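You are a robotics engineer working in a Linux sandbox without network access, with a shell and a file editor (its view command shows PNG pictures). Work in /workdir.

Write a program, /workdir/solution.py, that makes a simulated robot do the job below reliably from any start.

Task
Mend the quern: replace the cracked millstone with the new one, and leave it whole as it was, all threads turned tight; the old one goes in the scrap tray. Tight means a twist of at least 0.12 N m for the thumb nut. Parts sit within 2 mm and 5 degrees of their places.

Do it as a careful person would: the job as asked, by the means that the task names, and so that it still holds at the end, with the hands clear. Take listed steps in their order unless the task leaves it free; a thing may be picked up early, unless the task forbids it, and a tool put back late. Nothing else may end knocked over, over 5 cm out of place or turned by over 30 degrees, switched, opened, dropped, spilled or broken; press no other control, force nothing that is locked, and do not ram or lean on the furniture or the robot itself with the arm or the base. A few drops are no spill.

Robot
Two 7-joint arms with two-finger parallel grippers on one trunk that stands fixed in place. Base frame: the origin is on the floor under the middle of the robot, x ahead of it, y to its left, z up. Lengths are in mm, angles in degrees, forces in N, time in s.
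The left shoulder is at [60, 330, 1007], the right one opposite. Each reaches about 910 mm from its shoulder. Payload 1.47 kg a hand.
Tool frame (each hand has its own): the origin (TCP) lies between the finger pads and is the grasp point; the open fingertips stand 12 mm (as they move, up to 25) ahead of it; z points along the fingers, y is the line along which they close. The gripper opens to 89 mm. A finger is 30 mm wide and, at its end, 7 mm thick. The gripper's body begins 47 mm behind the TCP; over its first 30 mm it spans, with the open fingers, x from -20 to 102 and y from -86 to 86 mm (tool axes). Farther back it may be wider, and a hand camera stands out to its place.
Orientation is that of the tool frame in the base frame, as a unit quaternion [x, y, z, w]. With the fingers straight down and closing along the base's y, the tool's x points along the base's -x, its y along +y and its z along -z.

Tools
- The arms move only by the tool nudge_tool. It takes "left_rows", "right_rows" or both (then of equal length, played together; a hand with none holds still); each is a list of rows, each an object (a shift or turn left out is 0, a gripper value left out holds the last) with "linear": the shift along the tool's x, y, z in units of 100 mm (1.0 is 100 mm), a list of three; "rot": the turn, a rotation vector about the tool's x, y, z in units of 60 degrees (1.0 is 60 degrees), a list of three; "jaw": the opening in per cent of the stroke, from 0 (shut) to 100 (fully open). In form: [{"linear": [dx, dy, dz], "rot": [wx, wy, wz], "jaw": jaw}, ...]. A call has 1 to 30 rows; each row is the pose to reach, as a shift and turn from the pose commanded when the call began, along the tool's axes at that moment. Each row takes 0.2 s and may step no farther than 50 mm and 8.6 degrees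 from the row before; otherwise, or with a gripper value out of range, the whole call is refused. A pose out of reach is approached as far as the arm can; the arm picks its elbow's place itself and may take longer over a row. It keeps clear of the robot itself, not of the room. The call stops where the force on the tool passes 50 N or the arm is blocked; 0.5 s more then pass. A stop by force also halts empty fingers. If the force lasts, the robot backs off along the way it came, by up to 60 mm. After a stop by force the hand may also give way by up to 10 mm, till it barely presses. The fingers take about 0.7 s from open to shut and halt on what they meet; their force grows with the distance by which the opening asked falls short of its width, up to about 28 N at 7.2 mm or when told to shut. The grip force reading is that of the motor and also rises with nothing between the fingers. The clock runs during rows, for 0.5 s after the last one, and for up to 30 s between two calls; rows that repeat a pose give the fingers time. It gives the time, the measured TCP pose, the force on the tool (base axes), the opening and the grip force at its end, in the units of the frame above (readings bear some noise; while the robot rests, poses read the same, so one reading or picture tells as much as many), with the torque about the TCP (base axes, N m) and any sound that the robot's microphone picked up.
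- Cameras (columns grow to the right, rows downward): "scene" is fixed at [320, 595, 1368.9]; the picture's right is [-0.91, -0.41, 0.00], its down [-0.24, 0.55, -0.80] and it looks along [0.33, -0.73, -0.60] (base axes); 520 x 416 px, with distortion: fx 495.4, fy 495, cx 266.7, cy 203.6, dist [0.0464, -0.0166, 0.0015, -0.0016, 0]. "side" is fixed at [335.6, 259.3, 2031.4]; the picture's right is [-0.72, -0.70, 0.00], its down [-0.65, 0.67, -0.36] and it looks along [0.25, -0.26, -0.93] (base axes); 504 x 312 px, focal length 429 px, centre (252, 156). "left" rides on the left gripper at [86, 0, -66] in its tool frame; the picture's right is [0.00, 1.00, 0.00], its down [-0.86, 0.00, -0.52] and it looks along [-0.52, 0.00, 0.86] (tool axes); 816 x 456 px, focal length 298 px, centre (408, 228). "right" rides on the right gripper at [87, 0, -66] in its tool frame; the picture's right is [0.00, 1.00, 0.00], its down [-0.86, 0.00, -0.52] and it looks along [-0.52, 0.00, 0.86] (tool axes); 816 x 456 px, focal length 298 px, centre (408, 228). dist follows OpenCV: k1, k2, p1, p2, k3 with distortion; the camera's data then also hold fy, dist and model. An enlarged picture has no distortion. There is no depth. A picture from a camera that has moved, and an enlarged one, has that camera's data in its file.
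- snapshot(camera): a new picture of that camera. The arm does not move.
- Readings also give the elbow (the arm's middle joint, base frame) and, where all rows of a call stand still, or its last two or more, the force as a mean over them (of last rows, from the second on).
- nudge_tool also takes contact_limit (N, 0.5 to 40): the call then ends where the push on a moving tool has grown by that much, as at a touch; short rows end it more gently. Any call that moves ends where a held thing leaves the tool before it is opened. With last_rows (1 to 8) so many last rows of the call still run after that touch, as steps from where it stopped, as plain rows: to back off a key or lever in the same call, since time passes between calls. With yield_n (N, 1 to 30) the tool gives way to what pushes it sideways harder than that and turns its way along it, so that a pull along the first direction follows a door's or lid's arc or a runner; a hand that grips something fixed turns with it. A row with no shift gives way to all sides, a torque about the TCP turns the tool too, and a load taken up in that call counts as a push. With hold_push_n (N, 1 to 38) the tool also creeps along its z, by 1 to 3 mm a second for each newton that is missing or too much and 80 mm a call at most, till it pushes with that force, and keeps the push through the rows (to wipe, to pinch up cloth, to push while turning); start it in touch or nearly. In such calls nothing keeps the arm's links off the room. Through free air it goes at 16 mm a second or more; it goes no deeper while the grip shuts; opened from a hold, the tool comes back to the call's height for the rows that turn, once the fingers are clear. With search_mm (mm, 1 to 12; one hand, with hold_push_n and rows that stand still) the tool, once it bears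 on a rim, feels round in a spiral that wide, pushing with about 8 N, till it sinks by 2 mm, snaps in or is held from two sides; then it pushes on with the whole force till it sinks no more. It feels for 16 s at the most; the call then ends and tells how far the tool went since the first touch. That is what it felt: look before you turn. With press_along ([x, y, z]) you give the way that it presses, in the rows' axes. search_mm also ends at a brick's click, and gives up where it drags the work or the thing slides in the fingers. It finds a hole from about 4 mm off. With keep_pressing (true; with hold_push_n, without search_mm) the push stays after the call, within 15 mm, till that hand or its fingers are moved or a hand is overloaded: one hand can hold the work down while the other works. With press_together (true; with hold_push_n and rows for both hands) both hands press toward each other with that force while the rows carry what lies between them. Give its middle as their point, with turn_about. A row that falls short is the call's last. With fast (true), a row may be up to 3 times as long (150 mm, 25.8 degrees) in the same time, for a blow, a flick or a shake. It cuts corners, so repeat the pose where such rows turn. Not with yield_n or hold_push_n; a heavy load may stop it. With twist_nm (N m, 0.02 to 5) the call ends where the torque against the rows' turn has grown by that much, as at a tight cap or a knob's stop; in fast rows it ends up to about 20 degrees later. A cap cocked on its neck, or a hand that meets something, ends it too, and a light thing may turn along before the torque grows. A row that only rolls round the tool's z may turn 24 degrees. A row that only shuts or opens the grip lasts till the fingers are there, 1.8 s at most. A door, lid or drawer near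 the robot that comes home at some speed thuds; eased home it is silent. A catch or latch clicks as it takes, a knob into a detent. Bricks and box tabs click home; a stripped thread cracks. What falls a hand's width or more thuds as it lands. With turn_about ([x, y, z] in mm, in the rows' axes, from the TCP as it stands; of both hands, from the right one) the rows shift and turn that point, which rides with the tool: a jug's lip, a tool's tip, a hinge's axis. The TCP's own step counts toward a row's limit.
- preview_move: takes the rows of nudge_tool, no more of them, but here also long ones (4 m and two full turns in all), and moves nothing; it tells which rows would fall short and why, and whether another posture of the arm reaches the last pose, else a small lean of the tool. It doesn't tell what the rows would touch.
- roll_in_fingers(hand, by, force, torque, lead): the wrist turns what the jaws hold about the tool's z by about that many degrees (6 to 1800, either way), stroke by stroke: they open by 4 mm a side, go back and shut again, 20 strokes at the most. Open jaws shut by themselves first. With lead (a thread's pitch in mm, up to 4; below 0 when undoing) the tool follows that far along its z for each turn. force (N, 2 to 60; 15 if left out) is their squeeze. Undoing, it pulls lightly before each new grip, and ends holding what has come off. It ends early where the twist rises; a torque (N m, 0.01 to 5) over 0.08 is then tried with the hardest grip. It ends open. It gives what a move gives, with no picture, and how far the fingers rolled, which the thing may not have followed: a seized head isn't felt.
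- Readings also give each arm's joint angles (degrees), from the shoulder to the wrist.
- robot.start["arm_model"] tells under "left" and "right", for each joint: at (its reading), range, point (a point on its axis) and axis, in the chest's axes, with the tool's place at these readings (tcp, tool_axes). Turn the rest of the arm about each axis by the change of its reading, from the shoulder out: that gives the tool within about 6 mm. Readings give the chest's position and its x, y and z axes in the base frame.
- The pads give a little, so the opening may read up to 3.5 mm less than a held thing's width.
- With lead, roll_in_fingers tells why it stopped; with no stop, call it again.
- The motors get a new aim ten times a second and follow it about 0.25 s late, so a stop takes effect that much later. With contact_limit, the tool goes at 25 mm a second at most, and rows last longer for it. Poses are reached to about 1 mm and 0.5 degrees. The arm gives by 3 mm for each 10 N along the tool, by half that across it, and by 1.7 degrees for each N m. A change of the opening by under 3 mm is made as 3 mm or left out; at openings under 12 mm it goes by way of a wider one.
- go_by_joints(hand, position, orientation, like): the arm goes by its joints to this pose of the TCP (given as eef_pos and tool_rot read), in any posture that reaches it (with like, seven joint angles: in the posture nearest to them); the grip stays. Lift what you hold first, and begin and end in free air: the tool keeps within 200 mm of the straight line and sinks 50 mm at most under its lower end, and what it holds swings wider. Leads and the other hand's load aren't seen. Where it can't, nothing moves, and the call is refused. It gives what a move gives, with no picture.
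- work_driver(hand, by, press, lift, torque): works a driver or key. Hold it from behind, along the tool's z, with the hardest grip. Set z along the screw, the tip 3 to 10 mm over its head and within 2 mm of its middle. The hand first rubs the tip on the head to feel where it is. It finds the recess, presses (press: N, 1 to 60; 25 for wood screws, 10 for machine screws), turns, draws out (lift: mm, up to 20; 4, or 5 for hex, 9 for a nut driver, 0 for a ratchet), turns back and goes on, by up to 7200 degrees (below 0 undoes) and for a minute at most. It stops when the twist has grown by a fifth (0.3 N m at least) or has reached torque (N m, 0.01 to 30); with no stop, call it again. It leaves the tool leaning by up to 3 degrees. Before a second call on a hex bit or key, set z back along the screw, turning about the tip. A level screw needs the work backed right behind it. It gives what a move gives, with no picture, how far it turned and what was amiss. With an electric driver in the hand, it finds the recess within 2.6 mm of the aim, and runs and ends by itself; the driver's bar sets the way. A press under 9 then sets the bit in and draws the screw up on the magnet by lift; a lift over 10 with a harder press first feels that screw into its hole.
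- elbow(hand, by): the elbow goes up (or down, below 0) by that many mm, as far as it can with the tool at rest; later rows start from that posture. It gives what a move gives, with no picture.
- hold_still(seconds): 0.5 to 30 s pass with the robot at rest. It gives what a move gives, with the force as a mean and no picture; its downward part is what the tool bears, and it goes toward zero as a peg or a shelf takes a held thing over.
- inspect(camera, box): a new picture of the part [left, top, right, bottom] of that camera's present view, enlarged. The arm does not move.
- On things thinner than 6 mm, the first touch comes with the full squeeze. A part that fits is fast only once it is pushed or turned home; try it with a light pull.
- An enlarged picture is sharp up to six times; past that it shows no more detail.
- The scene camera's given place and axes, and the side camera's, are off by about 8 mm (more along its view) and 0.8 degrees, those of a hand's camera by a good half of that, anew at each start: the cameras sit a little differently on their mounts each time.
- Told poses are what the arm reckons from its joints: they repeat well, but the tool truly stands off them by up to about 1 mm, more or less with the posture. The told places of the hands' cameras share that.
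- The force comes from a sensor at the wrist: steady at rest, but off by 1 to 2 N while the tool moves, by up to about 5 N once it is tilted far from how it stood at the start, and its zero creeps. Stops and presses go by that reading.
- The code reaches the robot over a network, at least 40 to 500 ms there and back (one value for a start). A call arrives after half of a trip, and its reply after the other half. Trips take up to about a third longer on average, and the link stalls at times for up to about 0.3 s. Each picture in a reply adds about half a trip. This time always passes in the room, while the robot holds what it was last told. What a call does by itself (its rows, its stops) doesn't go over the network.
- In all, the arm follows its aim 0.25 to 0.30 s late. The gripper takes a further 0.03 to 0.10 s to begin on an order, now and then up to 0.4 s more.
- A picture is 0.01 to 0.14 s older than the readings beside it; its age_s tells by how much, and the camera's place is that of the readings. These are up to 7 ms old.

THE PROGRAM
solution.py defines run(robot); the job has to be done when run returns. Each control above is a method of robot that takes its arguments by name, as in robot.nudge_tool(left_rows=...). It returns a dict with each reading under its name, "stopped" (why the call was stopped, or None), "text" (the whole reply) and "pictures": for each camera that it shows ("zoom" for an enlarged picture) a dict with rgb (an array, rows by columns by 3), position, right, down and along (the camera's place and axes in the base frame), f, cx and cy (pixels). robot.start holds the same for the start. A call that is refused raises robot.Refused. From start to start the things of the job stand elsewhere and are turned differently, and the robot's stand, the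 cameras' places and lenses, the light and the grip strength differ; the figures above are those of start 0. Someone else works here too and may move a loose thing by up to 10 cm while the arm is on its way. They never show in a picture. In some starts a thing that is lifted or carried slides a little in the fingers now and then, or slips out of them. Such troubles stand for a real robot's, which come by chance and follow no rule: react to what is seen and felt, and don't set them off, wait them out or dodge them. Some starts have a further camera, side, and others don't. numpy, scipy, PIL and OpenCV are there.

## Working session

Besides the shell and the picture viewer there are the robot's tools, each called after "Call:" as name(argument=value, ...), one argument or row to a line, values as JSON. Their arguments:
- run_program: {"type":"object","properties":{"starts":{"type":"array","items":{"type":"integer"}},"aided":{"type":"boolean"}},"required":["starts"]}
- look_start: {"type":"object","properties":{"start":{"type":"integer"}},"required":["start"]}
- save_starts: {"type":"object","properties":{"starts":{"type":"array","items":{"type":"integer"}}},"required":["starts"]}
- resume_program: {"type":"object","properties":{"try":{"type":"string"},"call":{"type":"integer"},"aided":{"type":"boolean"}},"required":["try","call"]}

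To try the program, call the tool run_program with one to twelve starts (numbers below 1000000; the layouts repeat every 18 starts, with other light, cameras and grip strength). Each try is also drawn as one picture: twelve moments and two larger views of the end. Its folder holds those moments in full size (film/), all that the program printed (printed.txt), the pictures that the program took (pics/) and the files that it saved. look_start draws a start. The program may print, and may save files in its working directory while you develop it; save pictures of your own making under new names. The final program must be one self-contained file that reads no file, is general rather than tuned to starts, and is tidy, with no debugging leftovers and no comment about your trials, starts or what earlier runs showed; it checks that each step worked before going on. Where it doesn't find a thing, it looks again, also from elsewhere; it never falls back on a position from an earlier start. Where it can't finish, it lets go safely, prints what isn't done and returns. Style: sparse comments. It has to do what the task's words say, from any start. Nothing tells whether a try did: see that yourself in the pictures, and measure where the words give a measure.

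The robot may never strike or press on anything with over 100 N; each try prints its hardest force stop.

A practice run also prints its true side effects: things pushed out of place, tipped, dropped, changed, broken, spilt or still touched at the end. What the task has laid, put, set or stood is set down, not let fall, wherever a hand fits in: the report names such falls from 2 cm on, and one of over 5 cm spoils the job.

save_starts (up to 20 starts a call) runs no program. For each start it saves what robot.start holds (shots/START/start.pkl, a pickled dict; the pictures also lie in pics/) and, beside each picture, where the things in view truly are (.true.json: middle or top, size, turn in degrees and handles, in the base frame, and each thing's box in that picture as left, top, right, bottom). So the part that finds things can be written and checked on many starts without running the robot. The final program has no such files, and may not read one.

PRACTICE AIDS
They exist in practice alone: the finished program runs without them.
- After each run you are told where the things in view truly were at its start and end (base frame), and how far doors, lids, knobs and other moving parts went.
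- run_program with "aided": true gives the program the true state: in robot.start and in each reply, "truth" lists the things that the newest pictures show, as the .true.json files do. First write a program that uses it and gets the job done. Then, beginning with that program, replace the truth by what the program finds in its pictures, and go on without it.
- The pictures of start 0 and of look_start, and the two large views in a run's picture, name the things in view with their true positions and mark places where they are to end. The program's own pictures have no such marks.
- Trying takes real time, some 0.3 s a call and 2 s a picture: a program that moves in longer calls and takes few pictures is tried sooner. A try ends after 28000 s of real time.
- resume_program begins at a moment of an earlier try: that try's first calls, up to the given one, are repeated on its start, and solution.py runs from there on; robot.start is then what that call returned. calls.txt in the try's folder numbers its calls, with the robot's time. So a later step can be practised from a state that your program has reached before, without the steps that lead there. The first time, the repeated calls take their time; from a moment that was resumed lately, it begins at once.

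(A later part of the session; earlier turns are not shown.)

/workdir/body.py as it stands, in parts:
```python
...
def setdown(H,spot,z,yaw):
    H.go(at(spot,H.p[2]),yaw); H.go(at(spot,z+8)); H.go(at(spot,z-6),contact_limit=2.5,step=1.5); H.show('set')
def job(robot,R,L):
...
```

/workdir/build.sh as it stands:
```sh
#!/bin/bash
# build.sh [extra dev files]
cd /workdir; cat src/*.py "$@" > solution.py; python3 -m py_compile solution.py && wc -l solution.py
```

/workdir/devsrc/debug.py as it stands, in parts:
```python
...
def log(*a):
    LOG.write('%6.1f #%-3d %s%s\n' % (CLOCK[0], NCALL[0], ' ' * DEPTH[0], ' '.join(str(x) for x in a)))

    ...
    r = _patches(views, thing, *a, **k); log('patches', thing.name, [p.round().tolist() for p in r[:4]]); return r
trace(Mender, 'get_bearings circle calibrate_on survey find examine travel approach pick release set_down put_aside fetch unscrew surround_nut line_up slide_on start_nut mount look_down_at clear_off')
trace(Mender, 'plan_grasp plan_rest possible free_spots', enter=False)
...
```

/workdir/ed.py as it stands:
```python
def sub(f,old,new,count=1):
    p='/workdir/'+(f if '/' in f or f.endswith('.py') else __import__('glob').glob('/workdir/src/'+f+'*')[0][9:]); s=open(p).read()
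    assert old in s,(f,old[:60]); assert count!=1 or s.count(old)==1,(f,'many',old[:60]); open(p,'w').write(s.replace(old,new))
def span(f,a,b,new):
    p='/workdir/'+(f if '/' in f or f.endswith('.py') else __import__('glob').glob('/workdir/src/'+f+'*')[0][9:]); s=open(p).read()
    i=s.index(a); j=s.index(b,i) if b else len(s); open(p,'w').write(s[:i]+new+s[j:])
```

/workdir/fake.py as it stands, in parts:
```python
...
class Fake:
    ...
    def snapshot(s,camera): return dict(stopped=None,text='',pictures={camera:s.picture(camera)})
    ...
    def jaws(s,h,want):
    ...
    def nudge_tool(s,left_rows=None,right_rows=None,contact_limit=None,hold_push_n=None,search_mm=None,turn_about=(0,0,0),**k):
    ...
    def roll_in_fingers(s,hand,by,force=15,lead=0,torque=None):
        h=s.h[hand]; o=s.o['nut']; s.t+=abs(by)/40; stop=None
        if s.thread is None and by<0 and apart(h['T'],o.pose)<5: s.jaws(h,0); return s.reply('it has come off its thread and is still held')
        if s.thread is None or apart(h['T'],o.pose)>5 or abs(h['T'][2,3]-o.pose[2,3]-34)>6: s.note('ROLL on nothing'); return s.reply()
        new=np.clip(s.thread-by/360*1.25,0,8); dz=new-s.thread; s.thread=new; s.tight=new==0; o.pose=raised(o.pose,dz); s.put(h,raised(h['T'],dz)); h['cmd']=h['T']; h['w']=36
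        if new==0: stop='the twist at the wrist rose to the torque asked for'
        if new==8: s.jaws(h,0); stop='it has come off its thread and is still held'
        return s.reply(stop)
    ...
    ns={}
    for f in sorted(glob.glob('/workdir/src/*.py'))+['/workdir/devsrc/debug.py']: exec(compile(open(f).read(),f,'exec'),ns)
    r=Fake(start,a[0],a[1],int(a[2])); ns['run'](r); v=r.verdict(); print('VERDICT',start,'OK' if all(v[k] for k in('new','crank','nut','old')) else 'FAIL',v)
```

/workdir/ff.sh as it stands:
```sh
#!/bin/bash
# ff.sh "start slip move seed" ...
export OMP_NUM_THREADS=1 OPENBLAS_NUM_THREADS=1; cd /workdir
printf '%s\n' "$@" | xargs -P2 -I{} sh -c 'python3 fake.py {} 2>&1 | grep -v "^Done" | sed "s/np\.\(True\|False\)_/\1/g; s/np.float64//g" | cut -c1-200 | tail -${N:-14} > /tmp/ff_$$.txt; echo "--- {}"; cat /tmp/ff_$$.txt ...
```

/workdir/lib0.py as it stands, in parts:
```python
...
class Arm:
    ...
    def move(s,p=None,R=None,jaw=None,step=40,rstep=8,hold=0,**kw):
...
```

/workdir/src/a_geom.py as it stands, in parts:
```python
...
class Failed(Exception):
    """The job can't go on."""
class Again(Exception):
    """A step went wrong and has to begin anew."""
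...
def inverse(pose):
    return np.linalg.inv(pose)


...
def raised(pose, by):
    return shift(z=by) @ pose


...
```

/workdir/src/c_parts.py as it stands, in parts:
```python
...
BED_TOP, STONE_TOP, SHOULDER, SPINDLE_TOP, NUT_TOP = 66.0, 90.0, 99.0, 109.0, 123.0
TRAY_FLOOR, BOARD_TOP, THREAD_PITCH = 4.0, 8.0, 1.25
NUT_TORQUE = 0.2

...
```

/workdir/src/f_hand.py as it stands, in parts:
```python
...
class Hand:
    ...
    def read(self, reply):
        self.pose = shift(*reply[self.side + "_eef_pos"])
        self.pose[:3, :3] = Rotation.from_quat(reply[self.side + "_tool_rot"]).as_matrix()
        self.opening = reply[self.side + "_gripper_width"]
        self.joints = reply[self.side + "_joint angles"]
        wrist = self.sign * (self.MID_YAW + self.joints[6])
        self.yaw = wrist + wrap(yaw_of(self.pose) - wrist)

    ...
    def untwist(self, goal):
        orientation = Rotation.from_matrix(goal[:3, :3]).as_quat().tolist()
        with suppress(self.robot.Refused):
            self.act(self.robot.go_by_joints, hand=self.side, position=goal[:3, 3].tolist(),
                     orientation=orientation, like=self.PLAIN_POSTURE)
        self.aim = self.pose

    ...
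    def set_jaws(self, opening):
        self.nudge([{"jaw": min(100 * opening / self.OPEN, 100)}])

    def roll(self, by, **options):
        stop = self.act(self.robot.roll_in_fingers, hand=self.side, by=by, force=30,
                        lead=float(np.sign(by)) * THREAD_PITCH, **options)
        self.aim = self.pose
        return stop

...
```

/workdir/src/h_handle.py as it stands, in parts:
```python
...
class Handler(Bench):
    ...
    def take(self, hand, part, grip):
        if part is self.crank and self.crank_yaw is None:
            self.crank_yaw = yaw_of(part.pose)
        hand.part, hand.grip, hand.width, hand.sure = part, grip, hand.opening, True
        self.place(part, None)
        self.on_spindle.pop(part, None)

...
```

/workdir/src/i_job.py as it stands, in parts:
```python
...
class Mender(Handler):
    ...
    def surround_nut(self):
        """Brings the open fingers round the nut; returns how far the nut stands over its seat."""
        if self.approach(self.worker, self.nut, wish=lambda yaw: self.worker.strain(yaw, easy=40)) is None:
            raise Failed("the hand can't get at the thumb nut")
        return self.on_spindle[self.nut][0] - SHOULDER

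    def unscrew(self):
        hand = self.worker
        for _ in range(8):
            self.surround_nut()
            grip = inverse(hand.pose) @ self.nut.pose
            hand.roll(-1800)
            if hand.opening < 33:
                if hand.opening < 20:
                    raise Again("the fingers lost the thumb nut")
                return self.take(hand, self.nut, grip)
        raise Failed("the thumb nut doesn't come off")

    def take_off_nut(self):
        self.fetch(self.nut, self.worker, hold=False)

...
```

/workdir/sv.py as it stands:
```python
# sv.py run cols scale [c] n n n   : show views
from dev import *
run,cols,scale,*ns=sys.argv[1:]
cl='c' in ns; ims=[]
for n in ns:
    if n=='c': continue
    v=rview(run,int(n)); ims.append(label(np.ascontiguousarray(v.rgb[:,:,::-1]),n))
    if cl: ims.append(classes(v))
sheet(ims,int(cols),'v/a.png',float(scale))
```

View /workdir/v/a.png

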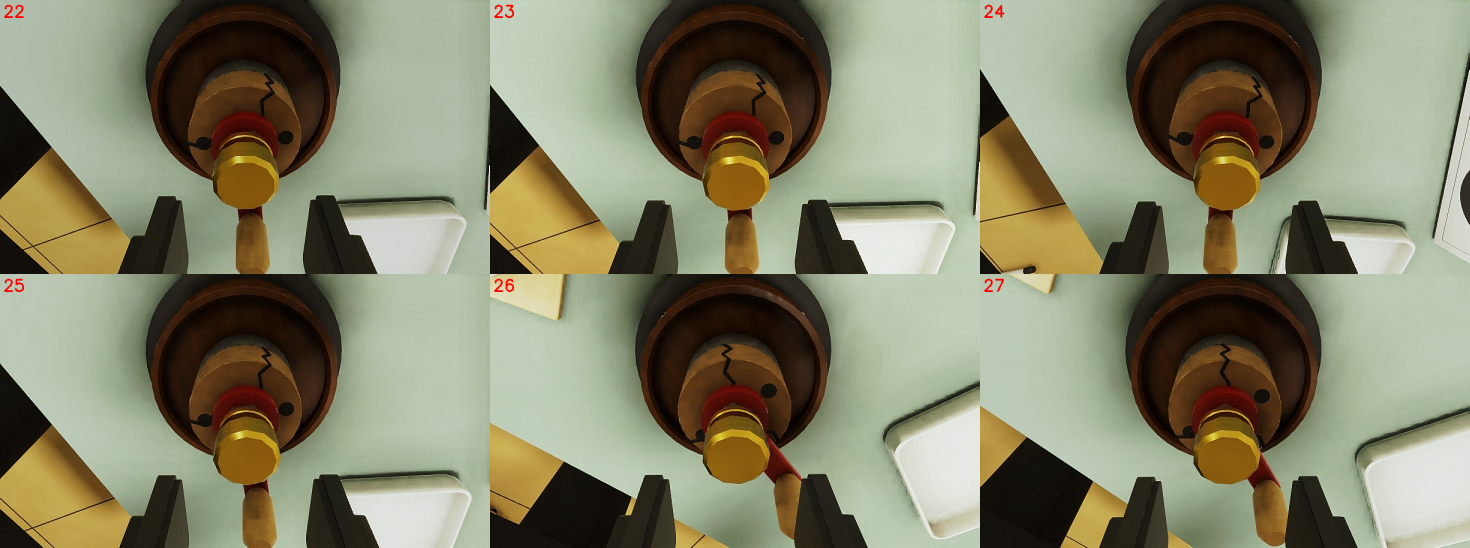

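```bash
cd /workdir && sed -n 62,76p runs/014_start206/calls.txt && cat > solution.py <<'E'
import numpy as np
def run(robot):
    def show(tag, r):
        t = [x for x in r.get("truth") or [] if "thumb" in x["name"] or "spice" in x["name"]]
        print(tag, np.round(r["right_eef_pos"], 1).tolist(), "w", r["right_gripper_width"], "F", r["right_force"], "M", r["right_moment"], r["stopped"], [(x["centre"], x["yaw"], x["tilt"]) for x in t])
    show("start", robot.start)
    show("shut", robot.nudge_tool(right_rows=[{"jaw": 0}]))
    for k in range(7):
        r = robot.nudge_tool(right_rows=[{"linear": [0, 0, -0.01 * (1 if k < 4 else 3)]}] * 3); show("up", r)
        if r["right_force"][2] < -14: break
    r = robot.snapshot(camera="right"); print([(x["name"], x["centre"], x["yaw"], x["tilt"]) for x in r["truth"] if "thumb" in x["name"] or "spice" in x["name"]])
E
```

```text
62 288.9 s nudge_tool
63 289.1 s inspect
64 290.5 s nudge_tool
65 294.0 s nudge_tool
66 350.2 s roll_in_fingers
67 350.5 s preview_move
68 351.6 s nudge_tool
69 354.3 s nudge_tool
70 354.5 s inspect
71 355.9 s nudge_tool
72 359.4 s nudge_tool
73 431.2 s roll_in_fingers
74 431.4 s preview_move
75 432.6 s nudge_tool
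76 436.9 s nudge_tool
```

Call:
resume_program(
  try="014_start206",
  call=72,
  aided=true,
)

```text
start 206: the program ran to its end; ended at 372 s after 9 calls; force stops 0; side effects: quern nut is still touched; picture: runs/015_start206/film.png
truly, at the start (base frame, mm): spice quern middle [520.0, 13.0, 794.0], turned -109.0 degrees; new millstone middle [497.0, 180.0, 764.0], turned -134.0 degrees; quern crank middle [513.0, -8.0, 851.0], turned -109.0 degrees; thumb nut middle [520.0, 13.0, 851.0], turned -109.0 degrees; cracked millstone middle [520.0, 13.0, 822.0], turned -109.0 degrees; quern scrap top [577.0, -205.0, 744.0], turned -110.0 degrees; quern parts board middle [516.0, 242.0, 744.0], turned -74.0 degrees; scrap tray middle [577.0, -205.0, 753.0], turned -110.0 degrees; cherry jar middle [490.0, -390.0, 777.0], turned -103.0 degrees
truly, at the end (base frame, mm): spice quern middle [519.0, 13.0, 794.0], turned -109.0 degrees; new millstone middle [497.0, 180.0, 764.0], turned -134.0 degrees; quern crank middle [512.0, -8.0, 851.0], turned -109.0 degrees; thumb nut middle [519.0, 12.0, 872.0], turned -30.0 degrees; cracked millstone middle [519.0, 13.0, 822.0], turned -109.0 degrees; quern scrap top [577.0, -205.0, 744.0], turned -110.0 degrees; scrap tray middle [577.0, -205.0, 753.0], turned -110.0 degrees; quern leaflet middle [791.0, 10.0, 873.0], turned -94.0 degrees; quern parts board middle [516.0, 242.0, 744.0], turned -74.0 degrees; cherry jar middle [490.0, -390.0, 777.0], turned -103.0 degrees
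start [518.8, 12.8, 880.6] w 41.6 F [0.0, 0.0, 0.5] M [0.0, -0.01, 0.0] None [([519.0, 13.0, 794.0], -109.0, 0), ([519.0, 13.0, 859.0], -29.0, 0)]
shut [519.4, 13.0, 880.9] w 27.5 F [2.1, -0.4, 0.4] M [-0.01, -0.04, -0.01] None [([519.0, 13.0, 794.0], -109.0, 0), ([519.0, 13.0, 859.0], -29.0, 0)]
up [519.7, 13.2, 882.5] w 27.5 F [0.1, 0.2, 0.1] M [-0.07, 0.0, -0.02] None [([519.0, 13.0, 794.0], -109.0, 0), ([520.0, 13.0, 860.0], -29.0, 0)]
up [519.1, 12.9, 883.6] w 27.5 F [0.4, 0.0, -0.6] M [-0.01, 0.06, 0.0] None [([519.0, 13.0, 794.0], -109.0, 0), ([519.0, 13.0, 861.0], -30.0, 1)]
up [519.0, 12.8, 884.7] w 27.5 F [0.3, -0.2, -0.8] M [0.02, 0.04, 0.01] None [([519.0, 13.0, 794.0], -109.0, 0), ([519.0, 13.0, 862.0], -30.0, 1)]
up [518.9, 12.8, 885.7] w 27.5 F [0.5, 0.1, -0.9] M [-0.02, 0.06, 0.0] None [([519.0, 13.0, 794.0], -109.0, 0), ([519.0, 13.0, 863.0], -30.0, 1)]
up [518.7, 12.6, 888.4] w 27.5 F [0.3, 0.0, -0.6] M [-0.01, 0.03, 0.0] None [([519.0, 13.0, 794.0], -109.0, 0), ([519.0, 12.0, 866.0], -30.0, 1)]
up [518.9, 12.6, 891.0] w 27.5 F [0.2, -0.1, -0.6] M [0.01, 0.02, 0.0] None [([519.0, 13.0, 794.0], -109.0, 0), ([519.0, 12.0, 869.0], -30.0, 0)]
up [518.9, 12.4, 894.2] w 27.5 F [0.3, 0.0, -0.8] M [0.0, 0.04, 0.0] None [([519.0, 13.0, 794.0], -109.0, 0), ([519.0, 12.0, 872.0], -30.0, 1)]
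[('spice quern', [519.0, 13.0, 794.0], -109.0, 0), ('thumb nut', [519.0, 12.0, 872.0], -30.0, 1)]
```

```bash
cd /workdir && python3 - <<'E'
from ed import *
span('i','    def unscrew(self):','    def take_off_nut(','''    def lifts_off(self):
        """Pulls lightly at the nut, and keeps hold of it if it comes."""
        hand = self.worker
        hand.set_jaws(0)
        grip, hand.aim = inverse(hand.pose) @ self.nut.pose, hand.pose
        if hand.opening > 20 and not hand.move([raised(hand.aim, 6)], 0.5, contact_limit=4):
            self.take(hand, self.nut, grip)
            return True
        hand.set_jaws(42)
        return False

    def unscrew(self):
        hand = self.worker
        for _ in range(10):
            left = THREAD_LENGTH - self.surround_nut()
            if left < 0.6 and self.lifts_off():
                return
            grip = inverse(hand.pose) @ self.nut.pose
            hand.roll(-float(np.clip(360 * (left + 0.6) / THREAD_PITCH, 200, 1800)))
            if hand.opening < 33:
                if hand.opening < 20:
                    raise Again("the fingers lost the thumb nut")
                return self.take(hand, self.nut, grip)
        raise Failed("the thumb nut doesn't come off")

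''')
sub('c','''TRAY_FLOOR, BOARD_TOP, THREAD_PITCH = 4.0, 8.0, 1.25
NUT_TORQUE = 0.2''','''TRAY_FLOOR, BOARD_TOP = 4.0, 8.0
THREAD_PITCH, THREAD_LENGTH, NUT_TORQUE = 1.25, 8.0, 0.2''')
E
n=$(grep -n "isn't where" runs/014_start207/log.txt | head -1 | cut -d: -f1); sed -n "$((n-22)),$((n+40))p" runs/014_start207/log.txt | grep -v "look(\|travel\|move(\|stop:" | sed 's/ t180.0//g; s/(right, /(R /; s/contact_limit/cl/' | cut -c1-190
```

```text
 488.9 #148   confirm(view36, quern)
 488.9 #148    match [view36] (513.7 -41.6 740.2 y-97.3 t0.0) 0.75
 488.9 #148    confirm -> None (513.7 -41.6 740.2 y-97.3 t0.0) 
 488.9 #148   confirm(view36, crank)
 488.9 #148    match [view36] (513.2 -42.4 830.0 y-96.5 t0.1) 0.76
 488.9 #148    confirm -> None (513.2 -42.4 830.0 y-96.5 t0.1) 
 488.9 #148 ==== STEP screw_on_nut [('right', [0.92, 1.43, 0.49, -0.47, -0.01, 0.06]), ('left', [-2.64, 3.99, -4.69, -0.16, -0.09, -0.05])]
 488.9 #148 start_nut()
 488.9 #148  fetch(thumb nut, right)
 488.9 #148   pick(R thumb nut, True, None)
 488.9 #148    approach(R thumb nut, True, None)
 488.9 #149     plan_grasp(R thumb nut, True, None) -> [(610.9 -125.5 774.0 y-96.8), 28]  
 493.6 #152     confirm(view37, thumb nut)
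 493.6 #152      match [view37] (623.5 -141.6 740.2 y112.8 t0.0) 0.06
 493.6 #152      !! Again the thumb nut isn't where it was 
 493.6 #152 find(thumb nut)
 493.6 #152  survey(0)
 507.3 #159   match [view40 of 3] (513.7 -41.6 740.2 y-97.3 t0.0) 0.69
 507.3 #159   match [view40 of 3] (533.7 -221.9 740.2 y-67.0 t0.0) 0.50
 507.3 #159   survey -> [view40 of 3] 
 507.3 #159  patches thumb nut [[636.0, -72.0, 745.0], [872.0, -96.0, 775.0], [920.0, 0.0, 745.0], [816.0, -188.0, 775.0]]
 507.3 #159  examine(thumb nut, [636.0, -72.0, 745.2], 0)
 516.0 #163   patches thumb nut [[636.0, -72.0, 753.0]]
 516.0 #163   recognise([view41, view42], thumb nut, [636.0, -72.0, 753.2], [[shape, (513.2 -42.4 830.0 y-96.5 t0.1)] of 5], 740.22) -> [(633.8 -68.8 740.2 y-6.7 t0.1), 0.74]  cpu 0.8
 516.0 #163   possible(thumb nut, (633.8 -68.8 740.2 y-6.7 t0.1)) -> True  
 516.0 #163 start_nut()
 516.0 #163  fetch(thumb nut, right)
 516.0 #163   pick(R thumb nut, True, None)
 516.0 #163    approach(R thumb nut, True, None)
 516.0 #164     plan_grasp(R thumb nut, True, None) -> [(633.8 -68.8 774.0 y-126.7), 28]  
 519.2 #166     confirm(view43, thumb nut)
 519.2 #166      match [view43] (633.8 -68.7 740.2 y-6.9 t0.0) 0.84
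 519.2 #166      confirm -> None (633.8 -68.7 740.2 y-6.9 t0.0) 
 524.0 #168     feel(R (633.8 -68.7 774.0 y-126.7), 5, step=3) -> 0.00 at (633.8 -69.0 774.0 y-126.6 t179.9) w42.4 F[0, 0, 0] j[23, 44, 2, 86, -2, 50, -28] 
```

```bash
cd /workdir && python3 - <<'E'
import re,glob,numpy as np
for d in sorted(glob.glob('runs/014_*')):
    s=open(d+'/log.txt').read()
    J=np.array([eval(x) for x in re.findall(r' j(\[[-0-9, ]*\])',s)])[3:]
    m=[float(x) for x in re.findall(r'match .* ([0-9.]+)\n',s)]
    print(d[5:],'J5',J[:,4].min(),J[:,4].max(),'J6',J[:,5].min(),J[:,5].max(),'J3',J[:,2].min(),J[:,2].max(),'untw',s.count('untwist('),'short',s.count('out of reach'),'sounds',re.findall(r'(?:sound|heard)[^\n]{0,40}',s)[:6], s.strip().split('\n')[-1][-20:])
E
for s in 203 201; do n=$(grep -n "slipped" runs/014_start$s/log.txt | head -1 | cut -d: -f1); sed -n "$((n-4)),$((n+150))p" runs/014_start$s/log.txt | grep "!!\|recognise\|set_down(\|pick(\|stop: .*left\|STEP\|untwist" | cut -c1-170 | sed 's/\[\[shape.*of [0-9]\]//' ; echo; done
```

```text
014_start201 J5 -25 52 J6 36 96 J3 -68 34 untw 1 short 0 sounds [] 4 END cpu 87 rss 283
014_start203 J5 -55 48 J6 -65 96 J3 -63 80 untw 0 short 0 sounds ['heard: thud'] 3 END cpu 45 rss 284
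014_start205 J5 -26 22 J6 32 95 J3 -48 46 untw 1 short 0 sounds [] 3 END cpu 29 rss 283
014_start206 J5 -39 42 J6 56 95 J3 -94 56 untw 1 short 0 sounds [] 5 END cpu 24 rss 281
014_start207 J5 -20 53 J6 34 89 J3 -83 44 untw 1 short 0 sounds [] 4 END cpu 30 rss 283
014_start209 J5 -21 44 J6 28 89 J3 -78 46 untw 1 short 0 sounds [] 0 END cpu 28 rss 283
014_start214 J5 -25 51 J6 34 94 J3 -74 41 untw 0 short 0 sounds [] 5 END cpu 28 rss 283
014_start216 J5 -26 37 J6 38 95 J3 -55 41 untw 1 short 0 sounds [] 2 END cpu 29 rss 285
 586.6 #159       stop: stopped in row 12 (right hand): the held thing left the tool; the commanded pose is now the measured one
 588.3 #160     !! Again the thumb nut slipped out of the fingers 
 610.5 #171   recognise([view42, view43], thumb nut, [748.0, -68.0, 755.1], , 740.12) -> [(748.6 -65.7 764.1 y-47.8 t179.3), 
 610.5 #171   pick(right, thumb nut, False, None)
 631.5 #178    set_down(right, [535.0, -155.0, 740.1], -150, 60.00)
 665.1 #191     recognise([view46, view47], thumb nut, [536.9, -157.5, 750.6], , 740.12) -> [(524.3 -162.4 753.4 y30.4 t90.2)
 665.1 #191   pick(right, thumb nut, False, None)
 683.1 #198    set_down(right, [580.0, -110.0, 740.1], -170, 60.00)
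 713.3 #210     recognise([view50, view51], thumb nut, [576.7, -113.0, 757.1], , 740.12) -> [(575.3 -111.7 740.4 y25.3 t0.2),
 713.3 #210   pick(right, thumb nut, True, None)

 522.1 #150        stop: stopped in row 5 (right hand): the held thing left the tool; the commanded pose is now the measured one
 523.8 #151      !! Again the crank slipped out of the fingers 
 547.1 #162   recognise([view40, view41], crank, [531.8, -178.8, 741.0], , 740.02) -> [(538.7 -176.3 747.3 y157.6 t121.1), 0
 547.1 #162   recognise([view40, view41], crank, [535.0, -169.0, 745.0], , 740.02) -> [(536.9 -147.6 740.1 y-98.5 t0.4), 0.7
 581.5 #165    pick(right, crank, True, <lambda>)
 613.5 #183 ==== STEP screw_on_nut [('right', [1.1, 6.37, -9.58, -0.46, 0.02, -0.07]), ('left', [-3.96, -0.41, -3.74, -0.27, -0.43, -0.24])]
 613.5 #183   pick(right, thumb nut, True, None)
```

```bash
cd /workdir && python3 - <<'E'
from ed import *
sub('fake.py',"        if new==8: s.jaws(h,0)","        if new==8 and s.rng.random()<.3: s.jaws(h,0)")
sub('devsrc/debug.py',"unscrew surround_nut","unscrew lifts_off surround_nut")
E
N=12 ./ff.sh "4 0 0 0" "9 0.02 0.003 3"; grep -h "lifts_off\|roll(" runs/f4_0/log.txt runs/f9_3/log.txt | cut -c1-110; ./build.sh devsrc/debug.py
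```

```text
--- 4 0 0 0
VERDICT 4 OK {'new': True, 'crank': True, 'nut': True, 'old': True, 'yaw': (-0.1), 't': 591}
--- 9 0.02 0.003 3
   [78] MOVED new
   [317] SLIP crank
   [317] crank fell -43, tilt 90 -> 80
Trying again: the crank slipped out of the fingers.
   [417] SLIP nut
   [417] nut fell 35, tilt 0 -> 0
Trying again: the thumb nut slipped out of the fingers.
VERDICT 9 OK {'new': True, 'crank': True, 'nut': True, 'old': True, 'yaw': (-0.1), 't': 602}
 219.9 #76    roll(right, -1800.00) ->  at (581.4 -28.7 878.6 y-166.8 t180.0) w36.0 F[0, 0, 0] j[30, 0, 0, 0, 
 243.2 #83    roll(right, -642.70) ->  at (581.5 -28.5 880.9 y-166.9 t180.0) w36.0 F[0, 0, 0] j[30, 0, 0, 0, 0
 250.8 #89    lifts_off()
 255.2 #91     lifts_off -> True 
 517.6 #206 roll(right, 1800, torque=0.20) ->  at (581.1 -29.0 873.9 y-170.0 t180.0) w36.0 F[0, 0, 0] j[30, 0,
 571.0 #213 roll(right, 1800, torque=0.20) -> the twist at the wrist rose to the torque asked for at (581.4 -2
 168.2 #54    roll(right, -1800.00) ->  at (514.5 -40.6 879.7 y-112.0 t180.0) w36.0 F[0, 0, 0] j[32, 0, 0, 0, 
 190.0 #61    roll(right, -582.66) -> it has come off its thread and is still held at (514.3 -40.2 881.7 y-111
 528.7 #222 roll(right, 1800, torque=0.20) ->  at (513.3 -41.0 873.9 y-169.8 t180.0) w36.0 F[0, 0, 0] j[33, 0,
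 582.1 #229 roll(right, 1800, torque=0.20) -> the twist at the wrist rose to the torque asked for at (513.8 -4
1674 solution.py
```

Call:
run_program(
  starts=[224,234,217,218,220,222,226,228],
)

```text
start 224: the program ran to its end; ended at 891 s after 237 calls; force stops 0; side effects: none; picture: runs/016_start224/film.png
truly, at the start (base frame, mm): spice quern middle [520.0, 13.0, 794.0], turned -109.0 degrees; new millstone middle [497.0, 180.0, 764.0], turned -134.0 degrees; quern crank middle [513.0, -8.0, 851.0], turned -109.0 degrees; thumb nut middle [520.0, 13.0, 851.0], turned -109.0 degrees; cracked millstone middle [520.0, 13.0, 822.0], turned -109.0 degrees; quern scrap top [577.0, -205.0, 744.0], turned -110.0 degrees; scrap tray middle [577.0, -205.0, 753.0], turned -110.0 degrees; cherry jar middle [490.0, -390.0, 777.0], turned -103.0 degrees; quern parts board middle [516.0, 242.0, 744.0], turned -74.0 degrees
truly, at the end (base frame, mm): spice quern middle [520.0, 13.0, 794.0], turned -109.0 degrees; new millstone middle [520.0, 13.0, 822.0], turned -108.0 degrees; quern crank middle [513.0, -7.0, 851.0], turned -108.0 degrees; thumb nut middle [520.0, 13.0, 851.0], turned -154.0 degrees; cracked millstone middle [579.0, -201.0, 760.0], turned -109.0 degrees; quern scrap top [577.0, -205.0, 744.0], turned -110.0 degrees; cherry jar middle [490.0, -390.0, 777.0], turned -103.0 degrees; quern parts board middle [519.0, 233.0, 744.0], turned -72.0 degrees; scrap tray middle [577.0, -205.0, 753.0], turned -110.0 degrees
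Done: take off the thumb nut.
Done: take off the crank.
Trying again: the cracked stone slipped out of the fingers.
Done: put the cracked stone in the scrap tray.
Trying again: the new stone slipped out of the fingers.
Done: fit the new stone.
Done: fit the crank.
Done: screw the thumb nut tight.
Done: see that the cracked stone is still in the tray.

start 234: the program ran to its end; ended at 980 s after 283 calls; force stops 0; side effects: none; picture: runs/016_start234/film.png
truly, at the start (base frame, mm): spice quern middle [602.0, -42.0, 794.0], turned -123.0 degrees; new millstone middle [625.0, 224.0, 764.0], turned -32.0 degrees; quern crank middle [590.0, -60.0, 851.0], turned -123.0 degrees; thumb nut middle [602.0, -42.0, 851.0], turned -123.0 degrees; cracked millstone middle [602.0, -42.0, 822.0], turned -123.0 degrees; quern scrap top [669.0, -261.0, 744.0], turned -86.0 degrees; scrap tray middle [669.0, -261.0, 753.0], turned -86.0 degrees; cherry jar middle [590.0, -440.0, 777.0], turned -103.0 degrees; quern parts board middle [707.0, 206.0, 744.0], turned -77.0 degrees
truly, at the end (base frame, mm): spice quern middle [602.0, -42.0, 794.0], turned -123.0 degrees; new millstone middle [602.0, -41.0, 822.0], turned 58.0 degrees; quern crank middle [590.0, -59.0, 851.0], turned -123.0 degrees; thumb nut middle [602.0, -42.0, 851.0], turned 103.0 degrees; cracked millstone middle [675.0, -260.0, 760.0], turned -123.0 degrees; quern scrap top [669.0, -261.0, 744.0], turned -86.0 degrees; cherry jar middle [590.0, -440.0, 777.0], turned -103.0 degrees; scrap tray middle [669.0, -261.0, 753.0], turned -86.0 degrees
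Done: take off the thumb nut.
Done: take off the crank.
Done: put the cracked stone in the scrap tray.
Trying again: the new stone isn't where it was.
Done: fit the new stone.
Trying again: the crank slipped out of the fingers.
Done: fit the crank.
Done: screw the thumb nut tight.
Done: see that the cracked stone is still in the tray.

start 217: the program ran to its end; ended at 760 s after 175 calls; force stops 0; side effects: none; picture: runs/016_start217/film.png
truly, at the start (base frame, mm): spice quern middle [573.0, 54.0, 794.0], turned -69.0 degrees; new millstone middle [576.0, 294.0, 764.0], turned -165.0 degrees; quern crank middle [581.0, 33.0, 851.0], turned -69.0 degrees; thumb nut middle [573.0, 54.0, 851.0], turned -69.0 degrees; cracked millstone middle [573.0, 54.0, 822.0], turned -69.0 degrees; quern scrap top [580.0, -135.0, 744.0], turned -97.0 degrees; quern parts board middle [633.0, 286.0, 744.0], turned -102.0 degrees; scrap tray middle [580.0, -135.0, 753.0], turned -97.0 degrees; cherry jar middle [540.0, -340.0, 777.0], turned -103.0 degrees
truly, at the end (base frame, mm): spice quern middle [573.0, 54.0, 794.0], turned -69.0 degrees; new millstone middle [576.0, 294.0, 764.0], turned -165.0 degrees; quern crank middle [581.0, 33.0, 851.0], turned -70.0 degrees; thumb nut middle [768.0, -83.0, 754.0], turned -63.0 degrees; cracked millstone middle [573.0, 54.0, 822.0], turned -69.0 degrees; quern scrap top [580.0, -135.0, 744.0], turned -97.0 degrees; cherry jar middle [540.0, -340.0, 777.0], turned -103.0 degrees; quern parts board middle [633.0, 286.0, 744.0], turned -102.0 degrees; scrap tray middle [580.0, -135.0, 753.0], turned -97.0 degrees
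Trying again: the thumb nut slipped out of the fingers.
Trying again: no hand can get at the thumb nut.
Trying again: no hand can get at the thumb nut.
Trying again: no hand can get at the thumb nut.
Trying again: no hand can get at the thumb nut.
Trying again: no hand can get at the thumb nut.
Trying again: no hand can get at the thumb nut.
Trying again: no hand can get at the thumb nut.
Trying again: no hand can get at the thumb nut.
Trying again: no hand can get at the thumb nut.
Stopped: too many things went wrong. Not done: take off the thumb nut; take off the crank; put the cracked stone in the scrap tray; fit the new stone; fit the crank; screw the thumb nut tight; see that the cracked stone is still in the tray.

start 218: the program ran to its end; ended at 748 s after 207 calls; force stops 0; side effects: none; picture: runs/016_start218/film.png
truly, at the start (base frame, mm): spice quern middle [685.0, -100.0, 794.0], turned -68.0 degrees; new millstone middle [589.0, 202.0, 764.0], turned -102.0 degrees; quern crank middle [693.0, -120.0, 851.0], turned -68.0 degrees; thumb nut middle [685.0, -100.0, 851.0], turned -68.0 degrees; cracked millstone middle [685.0, -100.0, 822.0], turned -68.0 degrees; quern scrap top [623.0, -291.0, 744.0], turned -102.0 degrees; scrap tray middle [623.0, -291.0, 753.0], turned -102.0 degrees; cherry jar middle [540.0, -490.0, 777.0], turned -103.0 degrees
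truly, at the end (base frame, mm): spice quern middle [685.0, -100.0, 794.0], turned -68.0 degrees; new millstone middle [684.0, -101.0, 822.0], turned -68.0 degrees; quern crank middle [692.0, -121.0, 851.0], turned -68.0 degrees; thumb nut middle [685.0, -100.0, 851.0], turned -74.0 degrees; cracked millstone middle [624.0, -291.0, 760.0], turned -68.0 degrees; quern scrap top [623.0, -291.0, 744.0], turned -102.0 degrees; cherry jar middle [540.0, -490.0, 777.0], turned -103.0 degrees; scrap tray middle [623.0, -291.0, 753.0], turned -102.0 degrees
Done: take off the thumb nut.
Done: take off the crank.
Done: put the cracked stone in the scrap tray.
Done: fit the new stone.
Done: fit the crank.
Done: screw the thumb nut tight.
Done: see that the cracked stone is still in the tray.

start 220: the program ran to its end; ended at 744 s after 189 calls; force stops 0; side effects: none; picture: runs/016_start220/film.png
truly, at the start (base frame, mm): spice quern middle [581.0, -29.0, 794.0], turned -92.0 degrees; new millstone middle [609.0, 235.0, 764.0], turned 58.0 degrees; quern crank middle [580.0, -50.0, 851.0], turned -92.0 degrees; thumb nut middle [581.0, -29.0, 851.0], turned -92.0 degrees; cracked millstone middle [581.0, -29.0, 822.0], turned -92.0 degrees; quern scrap top [597.0, -218.0, 744.0], turned -87.0 degrees; quern parts board middle [608.0, 198.0, 744.0], turned -103.0 degrees; scrap tray middle [597.0, -218.0, 753.0], turned -87.0 degrees; cherry jar middle [540.0, -440.0, 777.0], turned -103.0 degrees
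truly, at the end (base frame, mm): spice quern middle [581.0, -29.0, 794.0], turned -92.0 degrees; new millstone middle [580.0, -29.0, 822.0], turned 87.0 degrees; quern crank middle [579.0, -50.0, 851.0], turned -92.0 degrees; thumb nut middle [581.0, -29.0, 851.0], turned 120.0 degrees; cracked millstone middle [597.0, -218.0, 760.0], turned -92.0 degrees; quern scrap top [597.0, -218.0, 744.0], turned -87.0 degrees; cherry jar middle [540.0, -440.0, 777.0], turned -103.0 degrees; scrap tray middle [597.0, -218.0, 753.0], turned -87.0 degrees; quern parts board middle [608.0, 198.0, 744.0], turned -103.0 degrees
Done: take off the thumb nut.
Done: take off the crank.
Done: put the cracked stone in the scrap tray.
Done: fit the new stone.
Done: fit the crank.
Done: screw the thumb nut tight.
Done: see that the cracked stone is still in the tray.

start 222: the program ran to its end; ended at 727 s after 189 calls; force stops 0; side effects: none; picture: runs/016_start222/film.png
truly, at the start (base frame, mm): spice quern middle [632.0, -99.0, 794.0], turned -108.0 degrees; new millstone middle [566.0, 136.0, 764.0], turned -76.0 degrees; quern crank middle [626.0, -119.0, 851.0], turned -108.0 degrees; thumb nut middle [632.0, -99.0, 851.0], turned -108.0 degrees; cracked millstone middle [632.0, -99.0, 822.0], turned -108.0 degrees; quern scrap top [556.0, -294.0, 744.0], turned -62.0 degrees; quern parts board middle [568.0, 114.0, 744.0], turned -94.0 degrees; scrap tray middle [556.0, -294.0, 753.0], turned -62.0 degrees; cherry jar middle [490.0, -490.0, 777.0], turned -103.0 degrees
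truly, at the end (base frame, mm): spice quern middle [632.0, -99.0, 794.0], turned -108.0 degrees; new millstone middle [632.0, -99.0, 822.0], turned -108.0 degrees; quern crank middle [625.0, -120.0, 851.0], turned -108.0 degrees; thumb nut middle [632.0, -99.0, 851.0], turned -179.0 degrees; cracked millstone middle [556.0, -294.0, 760.0], turned -108.0 degrees; quern scrap top [556.0, -294.0, 744.0], turned -62.0 degrees; cherry jar middle [490.0, -490.0, 777.0], turned -103.0 degrees; scrap tray middle [556.0, -294.0, 753.0], turned -62.0 degrees; quern parts board middle [568.0, 114.0, 744.0], turned -94.0 degrees
Done: take off the thumb nut.
Done: take off the crank.
Done: put the cracked stone in the scrap tray.
Done: fit the new stone.
Done: fit the crank.
Done: screw the thumb nut tight.
Done: see that the cracked stone is still in the tray.

start 226: the program ran to its end; ended at 808 s after 204 calls; force stops 0; side effects: none; picture: runs/016_start226/film.png
truly, at the start (base frame, mm): spice quern middle [558.0, -100.0, 794.0], turned -76.0 degrees; new millstone middle [578.0, 52.0, 764.0], turned -176.0 degrees; quern crank middle [564.0, -122.0, 851.0], turned -76.0 degrees; thumb nut middle [558.0, -100.0, 851.0], turned -76.0 degrees; cracked millstone middle [558.0, -100.0, 822.0], turned -76.0 degrees; quern scrap top [610.0, -303.0, 744.0], turned -86.0 degrees; quern parts board middle [613.0, 125.0, 744.0], turned -74.0 degrees; cherry jar middle [490.0, -490.0, 777.0], turned -103.0 degrees; scrap tray middle [610.0, -303.0, 753.0], turned -86.0 degrees
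truly, at the end (base frame, mm): spice quern middle [558.0, -100.0, 794.0], turned -76.0 degrees; new millstone middle [559.0, -101.0, 822.0], turned -76.0 degrees; quern crank middle [564.0, -121.0, 851.0], turned -76.0 degrees; thumb nut middle [558.0, -100.0, 851.0], turned 59.0 degrees; cracked millstone middle [609.0, -303.0, 760.0], turned -75.0 degrees; quern scrap top [610.0, -303.0, 744.0], turned -86.0 degrees; cherry jar middle [490.0, -490.0, 777.0], turned -103.0 degrees; scrap tray middle [610.0, -303.0, 753.0], turned -86.0 degrees; quern parts board middle [613.0, 125.0, 744.0], turned -74.0 degrees
Done: take off the thumb nut.
Done: take off the crank.
Done: put the cracked stone in the scrap tray.
Done: fit the new stone.
Done: fit the crank.
Done: screw the thumb nut tight.
Done: see that the cracked stone is still in the tray.

start 228: the program ran to its end; ended at 682 s after 188 calls; force stops 0; side effects: none; picture: runs/016_start228/film.png
truly, at the start (base frame, mm): spice quern middle [542.0, 20.0, 794.0], turned -73.0 degrees; new millstone middle [668.0, 305.0, 764.0], turned -78.0 degrees; quern crank middle [548.0, -1.0, 851.0], turned -73.0 degrees; thumb nut middle [542.0, 20.0, 851.0], turned -73.0 degrees; cracked millstone middle [542.0, 20.0, 822.0], turned -73.0 degrees; quern scrap top [652.0, -199.0, 744.0], turned -93.0 degrees; scrap tray middle [652.0, -199.0, 753.0], turned -93.0 degrees; cherry jar middle [540.0, -390.0, 777.0], turned -103.0 degrees
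truly, at the end (base frame, mm): spice quern middle [542.0, 20.0, 794.0], turned -73.0 degrees; new millstone middle [542.0, 19.0, 822.0], turned -73.0 degrees; quern crank middle [549.0, -2.0, 851.0], turned -73.0 degrees; thumb nut middle [542.0, 20.0, 851.0], turned 102.0 degrees; cracked millstone middle [652.0, -195.0, 760.0], turned -72.0 degrees; quern scrap top [652.0, -199.0, 744.0], turned -93.0 degrees; cherry jar middle [540.0, -390.0, 777.0], turned -103.0 degrees; quern parts board middle [598.0, 235.0, 744.0], turned -102.0 degrees; scrap tray middle [652.0, -199.0, 753.0], turned -93.0 degrees
Done: take off the thumb nut.
Done: take off the crank.
Done: put the cracked stone in the scrap tray.
Done: fit the new stone.
Done: fit the crank.
Done: screw the thumb nut tight.
Done: see that the cracked stone is still in the tray.
```

```bash
cd /workdir && ./build.sh >/dev/null; n=$(grep -n "slipped" runs/016_start217/log.txt | head -1 | cut -d: -f1); sed -n "$((n-8)),$((n+62))p" runs/016_start217/log.txt | grep -v "match \|travel\|approach\|pick ->\|pick(" | sed 's/ t180.0//g; s/(right, /(R /; s/contact_limit/cl/; s/\[\[shape.*of [0-9]\]//' | cut -c1-200; ls runs/016_start217 | grep -v view_; ls runs/016_start217/film
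```

```text
 371.3 #65   put_aside(R right)
 371.3 #65    free_spots(thumb nut, [right], toppled=False) -> array(150, 3)  
 371.3 #66    plan_rest(R array(150, 3), 0.27, -20.28) -> [[655.0, -35.0, 740.8], -80.28]  
 371.3 #66    set_down(R [655.0, -35.0, 740.8], -80.28, 0.27)
 373.2 #67      move(R [(574.3 53.1 893.2 y-20.3 t179.6)], 5, cl=12) -> False at (574.2 53.0 893.4 y-20.3 t179.5) w27.5 F[-1, 0, -1] j[16, 41, 30, 75, -21, 69, -112] 
 374.9 #68         stop: stopped in row 5 (right hand): the held thing left the tool; the commanded pose is now the measured one
 374.9 #68          nudge_tool heard: thud
 376.7 #69       !! Again the thumb nut slipped out of the fingers 
 376.7 #69  find(thumb nut)
 376.7 #69   survey(0)
 377.9 #70     move(R [(599.4 25.7 937.9 y-38.5 t179.7)]) -> False at (599.0 25.5 937.8 y-38.5 t179.7) w0.0 F[0, 0, 0] j[16, 40, 27, 69, -18, 75, -99] 
 382.0 #71     move(R [(414.7 -176.0 1050.8 y-10.0 t170.0) of 12], 37, 88.70) -> False at (414.6 -175.3 1051.0 y-10.0 t169.8) w88.7 F[-1, 1, 0] j[-10, -12, 27, 113, 10, 87, -155] 
 382.0 #72    look(right) -> view23  
 386.2 #73     move(R [(385.5 178.4 1050.8 y-10.0 t170.0) of 13], 37, 88.70) -> False at (386.5 179.0 1049.8 y-10.1 t169.7) w88.7 F[-1, 1, 0] j[31, 38, 41, 57, -14, 95, -105] 
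 386.2 #74    look(right) -> view24  
 390.6 #75     move(R [(551.0 93.6 1050.8 y-90.0 t170.0) of 14], 37, 88.70) -> False at (551.2 93.2 1050.9 y-90.1 t170.3) w88.7 F[-1, 0, 1] j[23, 34, 25, 61, -7, 81, -46] 
 390.6 #76    look(right) -> view25  
 390.6 #76    survey -> [view25 of 3] 
 390.6 #76   patches thumb nut [[768.0, -80.0, 756.0], [736.0, -88.0, 786.0], [920.0, 52.0, 776.0], [920.0, 152.0, 786.0]]
 390.6 #76   examine(thumb nut, [616.0, 8.0, 885.8], 0)
 396.1 #77     move(R [(616.0 8.0 956.8 y-30.0) of 13], 37, 88.70) -> False at (616.1 7.4 957.1 y-30.1 t179.8) w88.7 F[-1, 0, 0] j[14, 41, 29, 64, -20, 79, -109] 
 396.1 #78    look(R [616.0, 8.0, 885.8], 64) -> view26  
 400.8 #79     move(R [(616.0 8.0 956.8 y-120.0) of 15], 37, 88.70) -> False at (615.8 7.9 957.0 y-120.0 t179.7) w88.7 F[0, 0, 0] j[23, 39, 14, 64, -9, 78, -24] 
 400.8 #80    look(R [616.0, 8.0, 885.8], 64) -> view27  
 400.8 #80    patches thumb nut [[656.0, -12.0, 894.0]]
 400.8 #80    recognise([view26, view27], thumb nut, [656.0, -12.0, 893.8], , 740.82) -> [(654.7 -27.7 887.2 y172.0 t92.1), 0.26]  cpu 9.9
 400.8 #80    recognise([view26, view27], thumb nut, [616.0, 8.0, 885.8], , 740.82) -> [(618.5 5.6 872.8 y-93.1 t58.1), 0.24]  cpu 10.8
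 400.8 #80   examine(thumb nut, [768.0, -80.0, 755.8], 0)
 426.6 #81     move(R [(707.2 -101.5 826.8 y-30.0) of 15], 37, 88.70) -> False at (707.1 -101.4 826.9 y-30.1 t179.8) w88.7 F[0, 0, 0] j[6, 56, 25, 60, -22, 69, -121] 
 426.6 #82    look(R [768.0, -80.0, 755.8], 64) -> view28  
 431.4 #83     move(R [(707.2 -101.5 870.5 y-120.0) of 15], 37, 88.70) -> False at (707.7 -101.9 870.7 y-120.1 t179.9) w88.7 F[0, 0, 0] j[14, 52, 11, 57, -9, 72, -37] 
 431.4 #84    look(R [768.0, -80.0, 755.8], 64) -> view29  
 431.4 #84    patches thumb nut [[772.0, -84.0, 752.0]]
 431.4 #84    recognise([view28, view29], thumb nut, [772.0, -84.0, 751.8], , 740.82) -> [(758.6 -87.9 754.8 y27.7 t89.8), 0.63]  cpu 10.4
 431.4 #84    possible(thumb nut, (758.6 -87.9 754.8 y27.7 t89.8)) -> True  
 431.4 #84  fetch(thumb nut, right, hold=False)
 431.4 #84     plan_grasp(R thumb nut, False, None) -> None  
 447.1 #85      move(R [(570.0 -500.0 1030.8 y-60.0) of 16], 37, None) -> False at (569.5 -500.8 1030.8 y-60.0 t179.9) w88.7 F[-1, 0, 0] j[-31, 12, 14, 92, -3, 76, -136] 
 447.1 #85     plan_grasp(left, thumb nut, False, None) -> None  
 447.1 #85   !! Again no hand can get at the thumb nut 
 447.1 #85  find(thumb nut)
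 447.1 #85   survey(0)
 451.1 #86     move(R [(414.7 -176.0 1050.8 y-10.0 t170.0) of 14], 37, 88.70) -> False at (414.8 -176.2 1050.8 y-10.0 t170.3) w88.7 F[-1, 1, 0] j[-15, -13, 31, 114, 11, 87, -156] 
 451.1 #87    look(right) -> view30  
 455.2 #88     move(R [(385.5 178.4 1050.8 y-10.0 t170.0) of 13], 37, 88.70) -> False at (385.7 178.9 1050.7 y-10.1 t170.1) w88.7 F[-1, 1, 0] j[30, 39, 44, 57, -16, 95, -104] 
 455.2 #89    look(right) -> view31  
 459.7 #90     move(R [(551.0 93.6 1050.8 y-90.0 t170.0) of 14], 37, 88.70) -> False at (551.2 93.9 1050.1 y-89.9 t169.9) w88.7 F[-1, 0, 1] j[21, 34, 28, 62, -8, 80, -45] 
 459.7 #91    look(right) -> view32  
 459.7 #91    survey -> [view32 of 3] 
 459.7 #91   patches thumb nut [[768.0, -80.0, 756.0], [920.0, 52.0, 776.0], [920.0, 152.0, 786.0], [380.0, -124.0, 746.0]]
calls.txt
film
film.png
log.txt
pics
printed.txt
solution.py
state_027_lambda.pkz
state_044_take_off_nut.pkz
00_0s.png
01_20s.png
02_42s.png
03_72s.png
04_95s.png
05_121s.png
06_144s.png
07_308s.png
08_427s.png
09_564s.png
10_679s.png
11_760s.png
```

```bash
cd /workdir && python3 sv.py 016_start217 2 0.8 23 25 28 29
```

```text
(no output)
```

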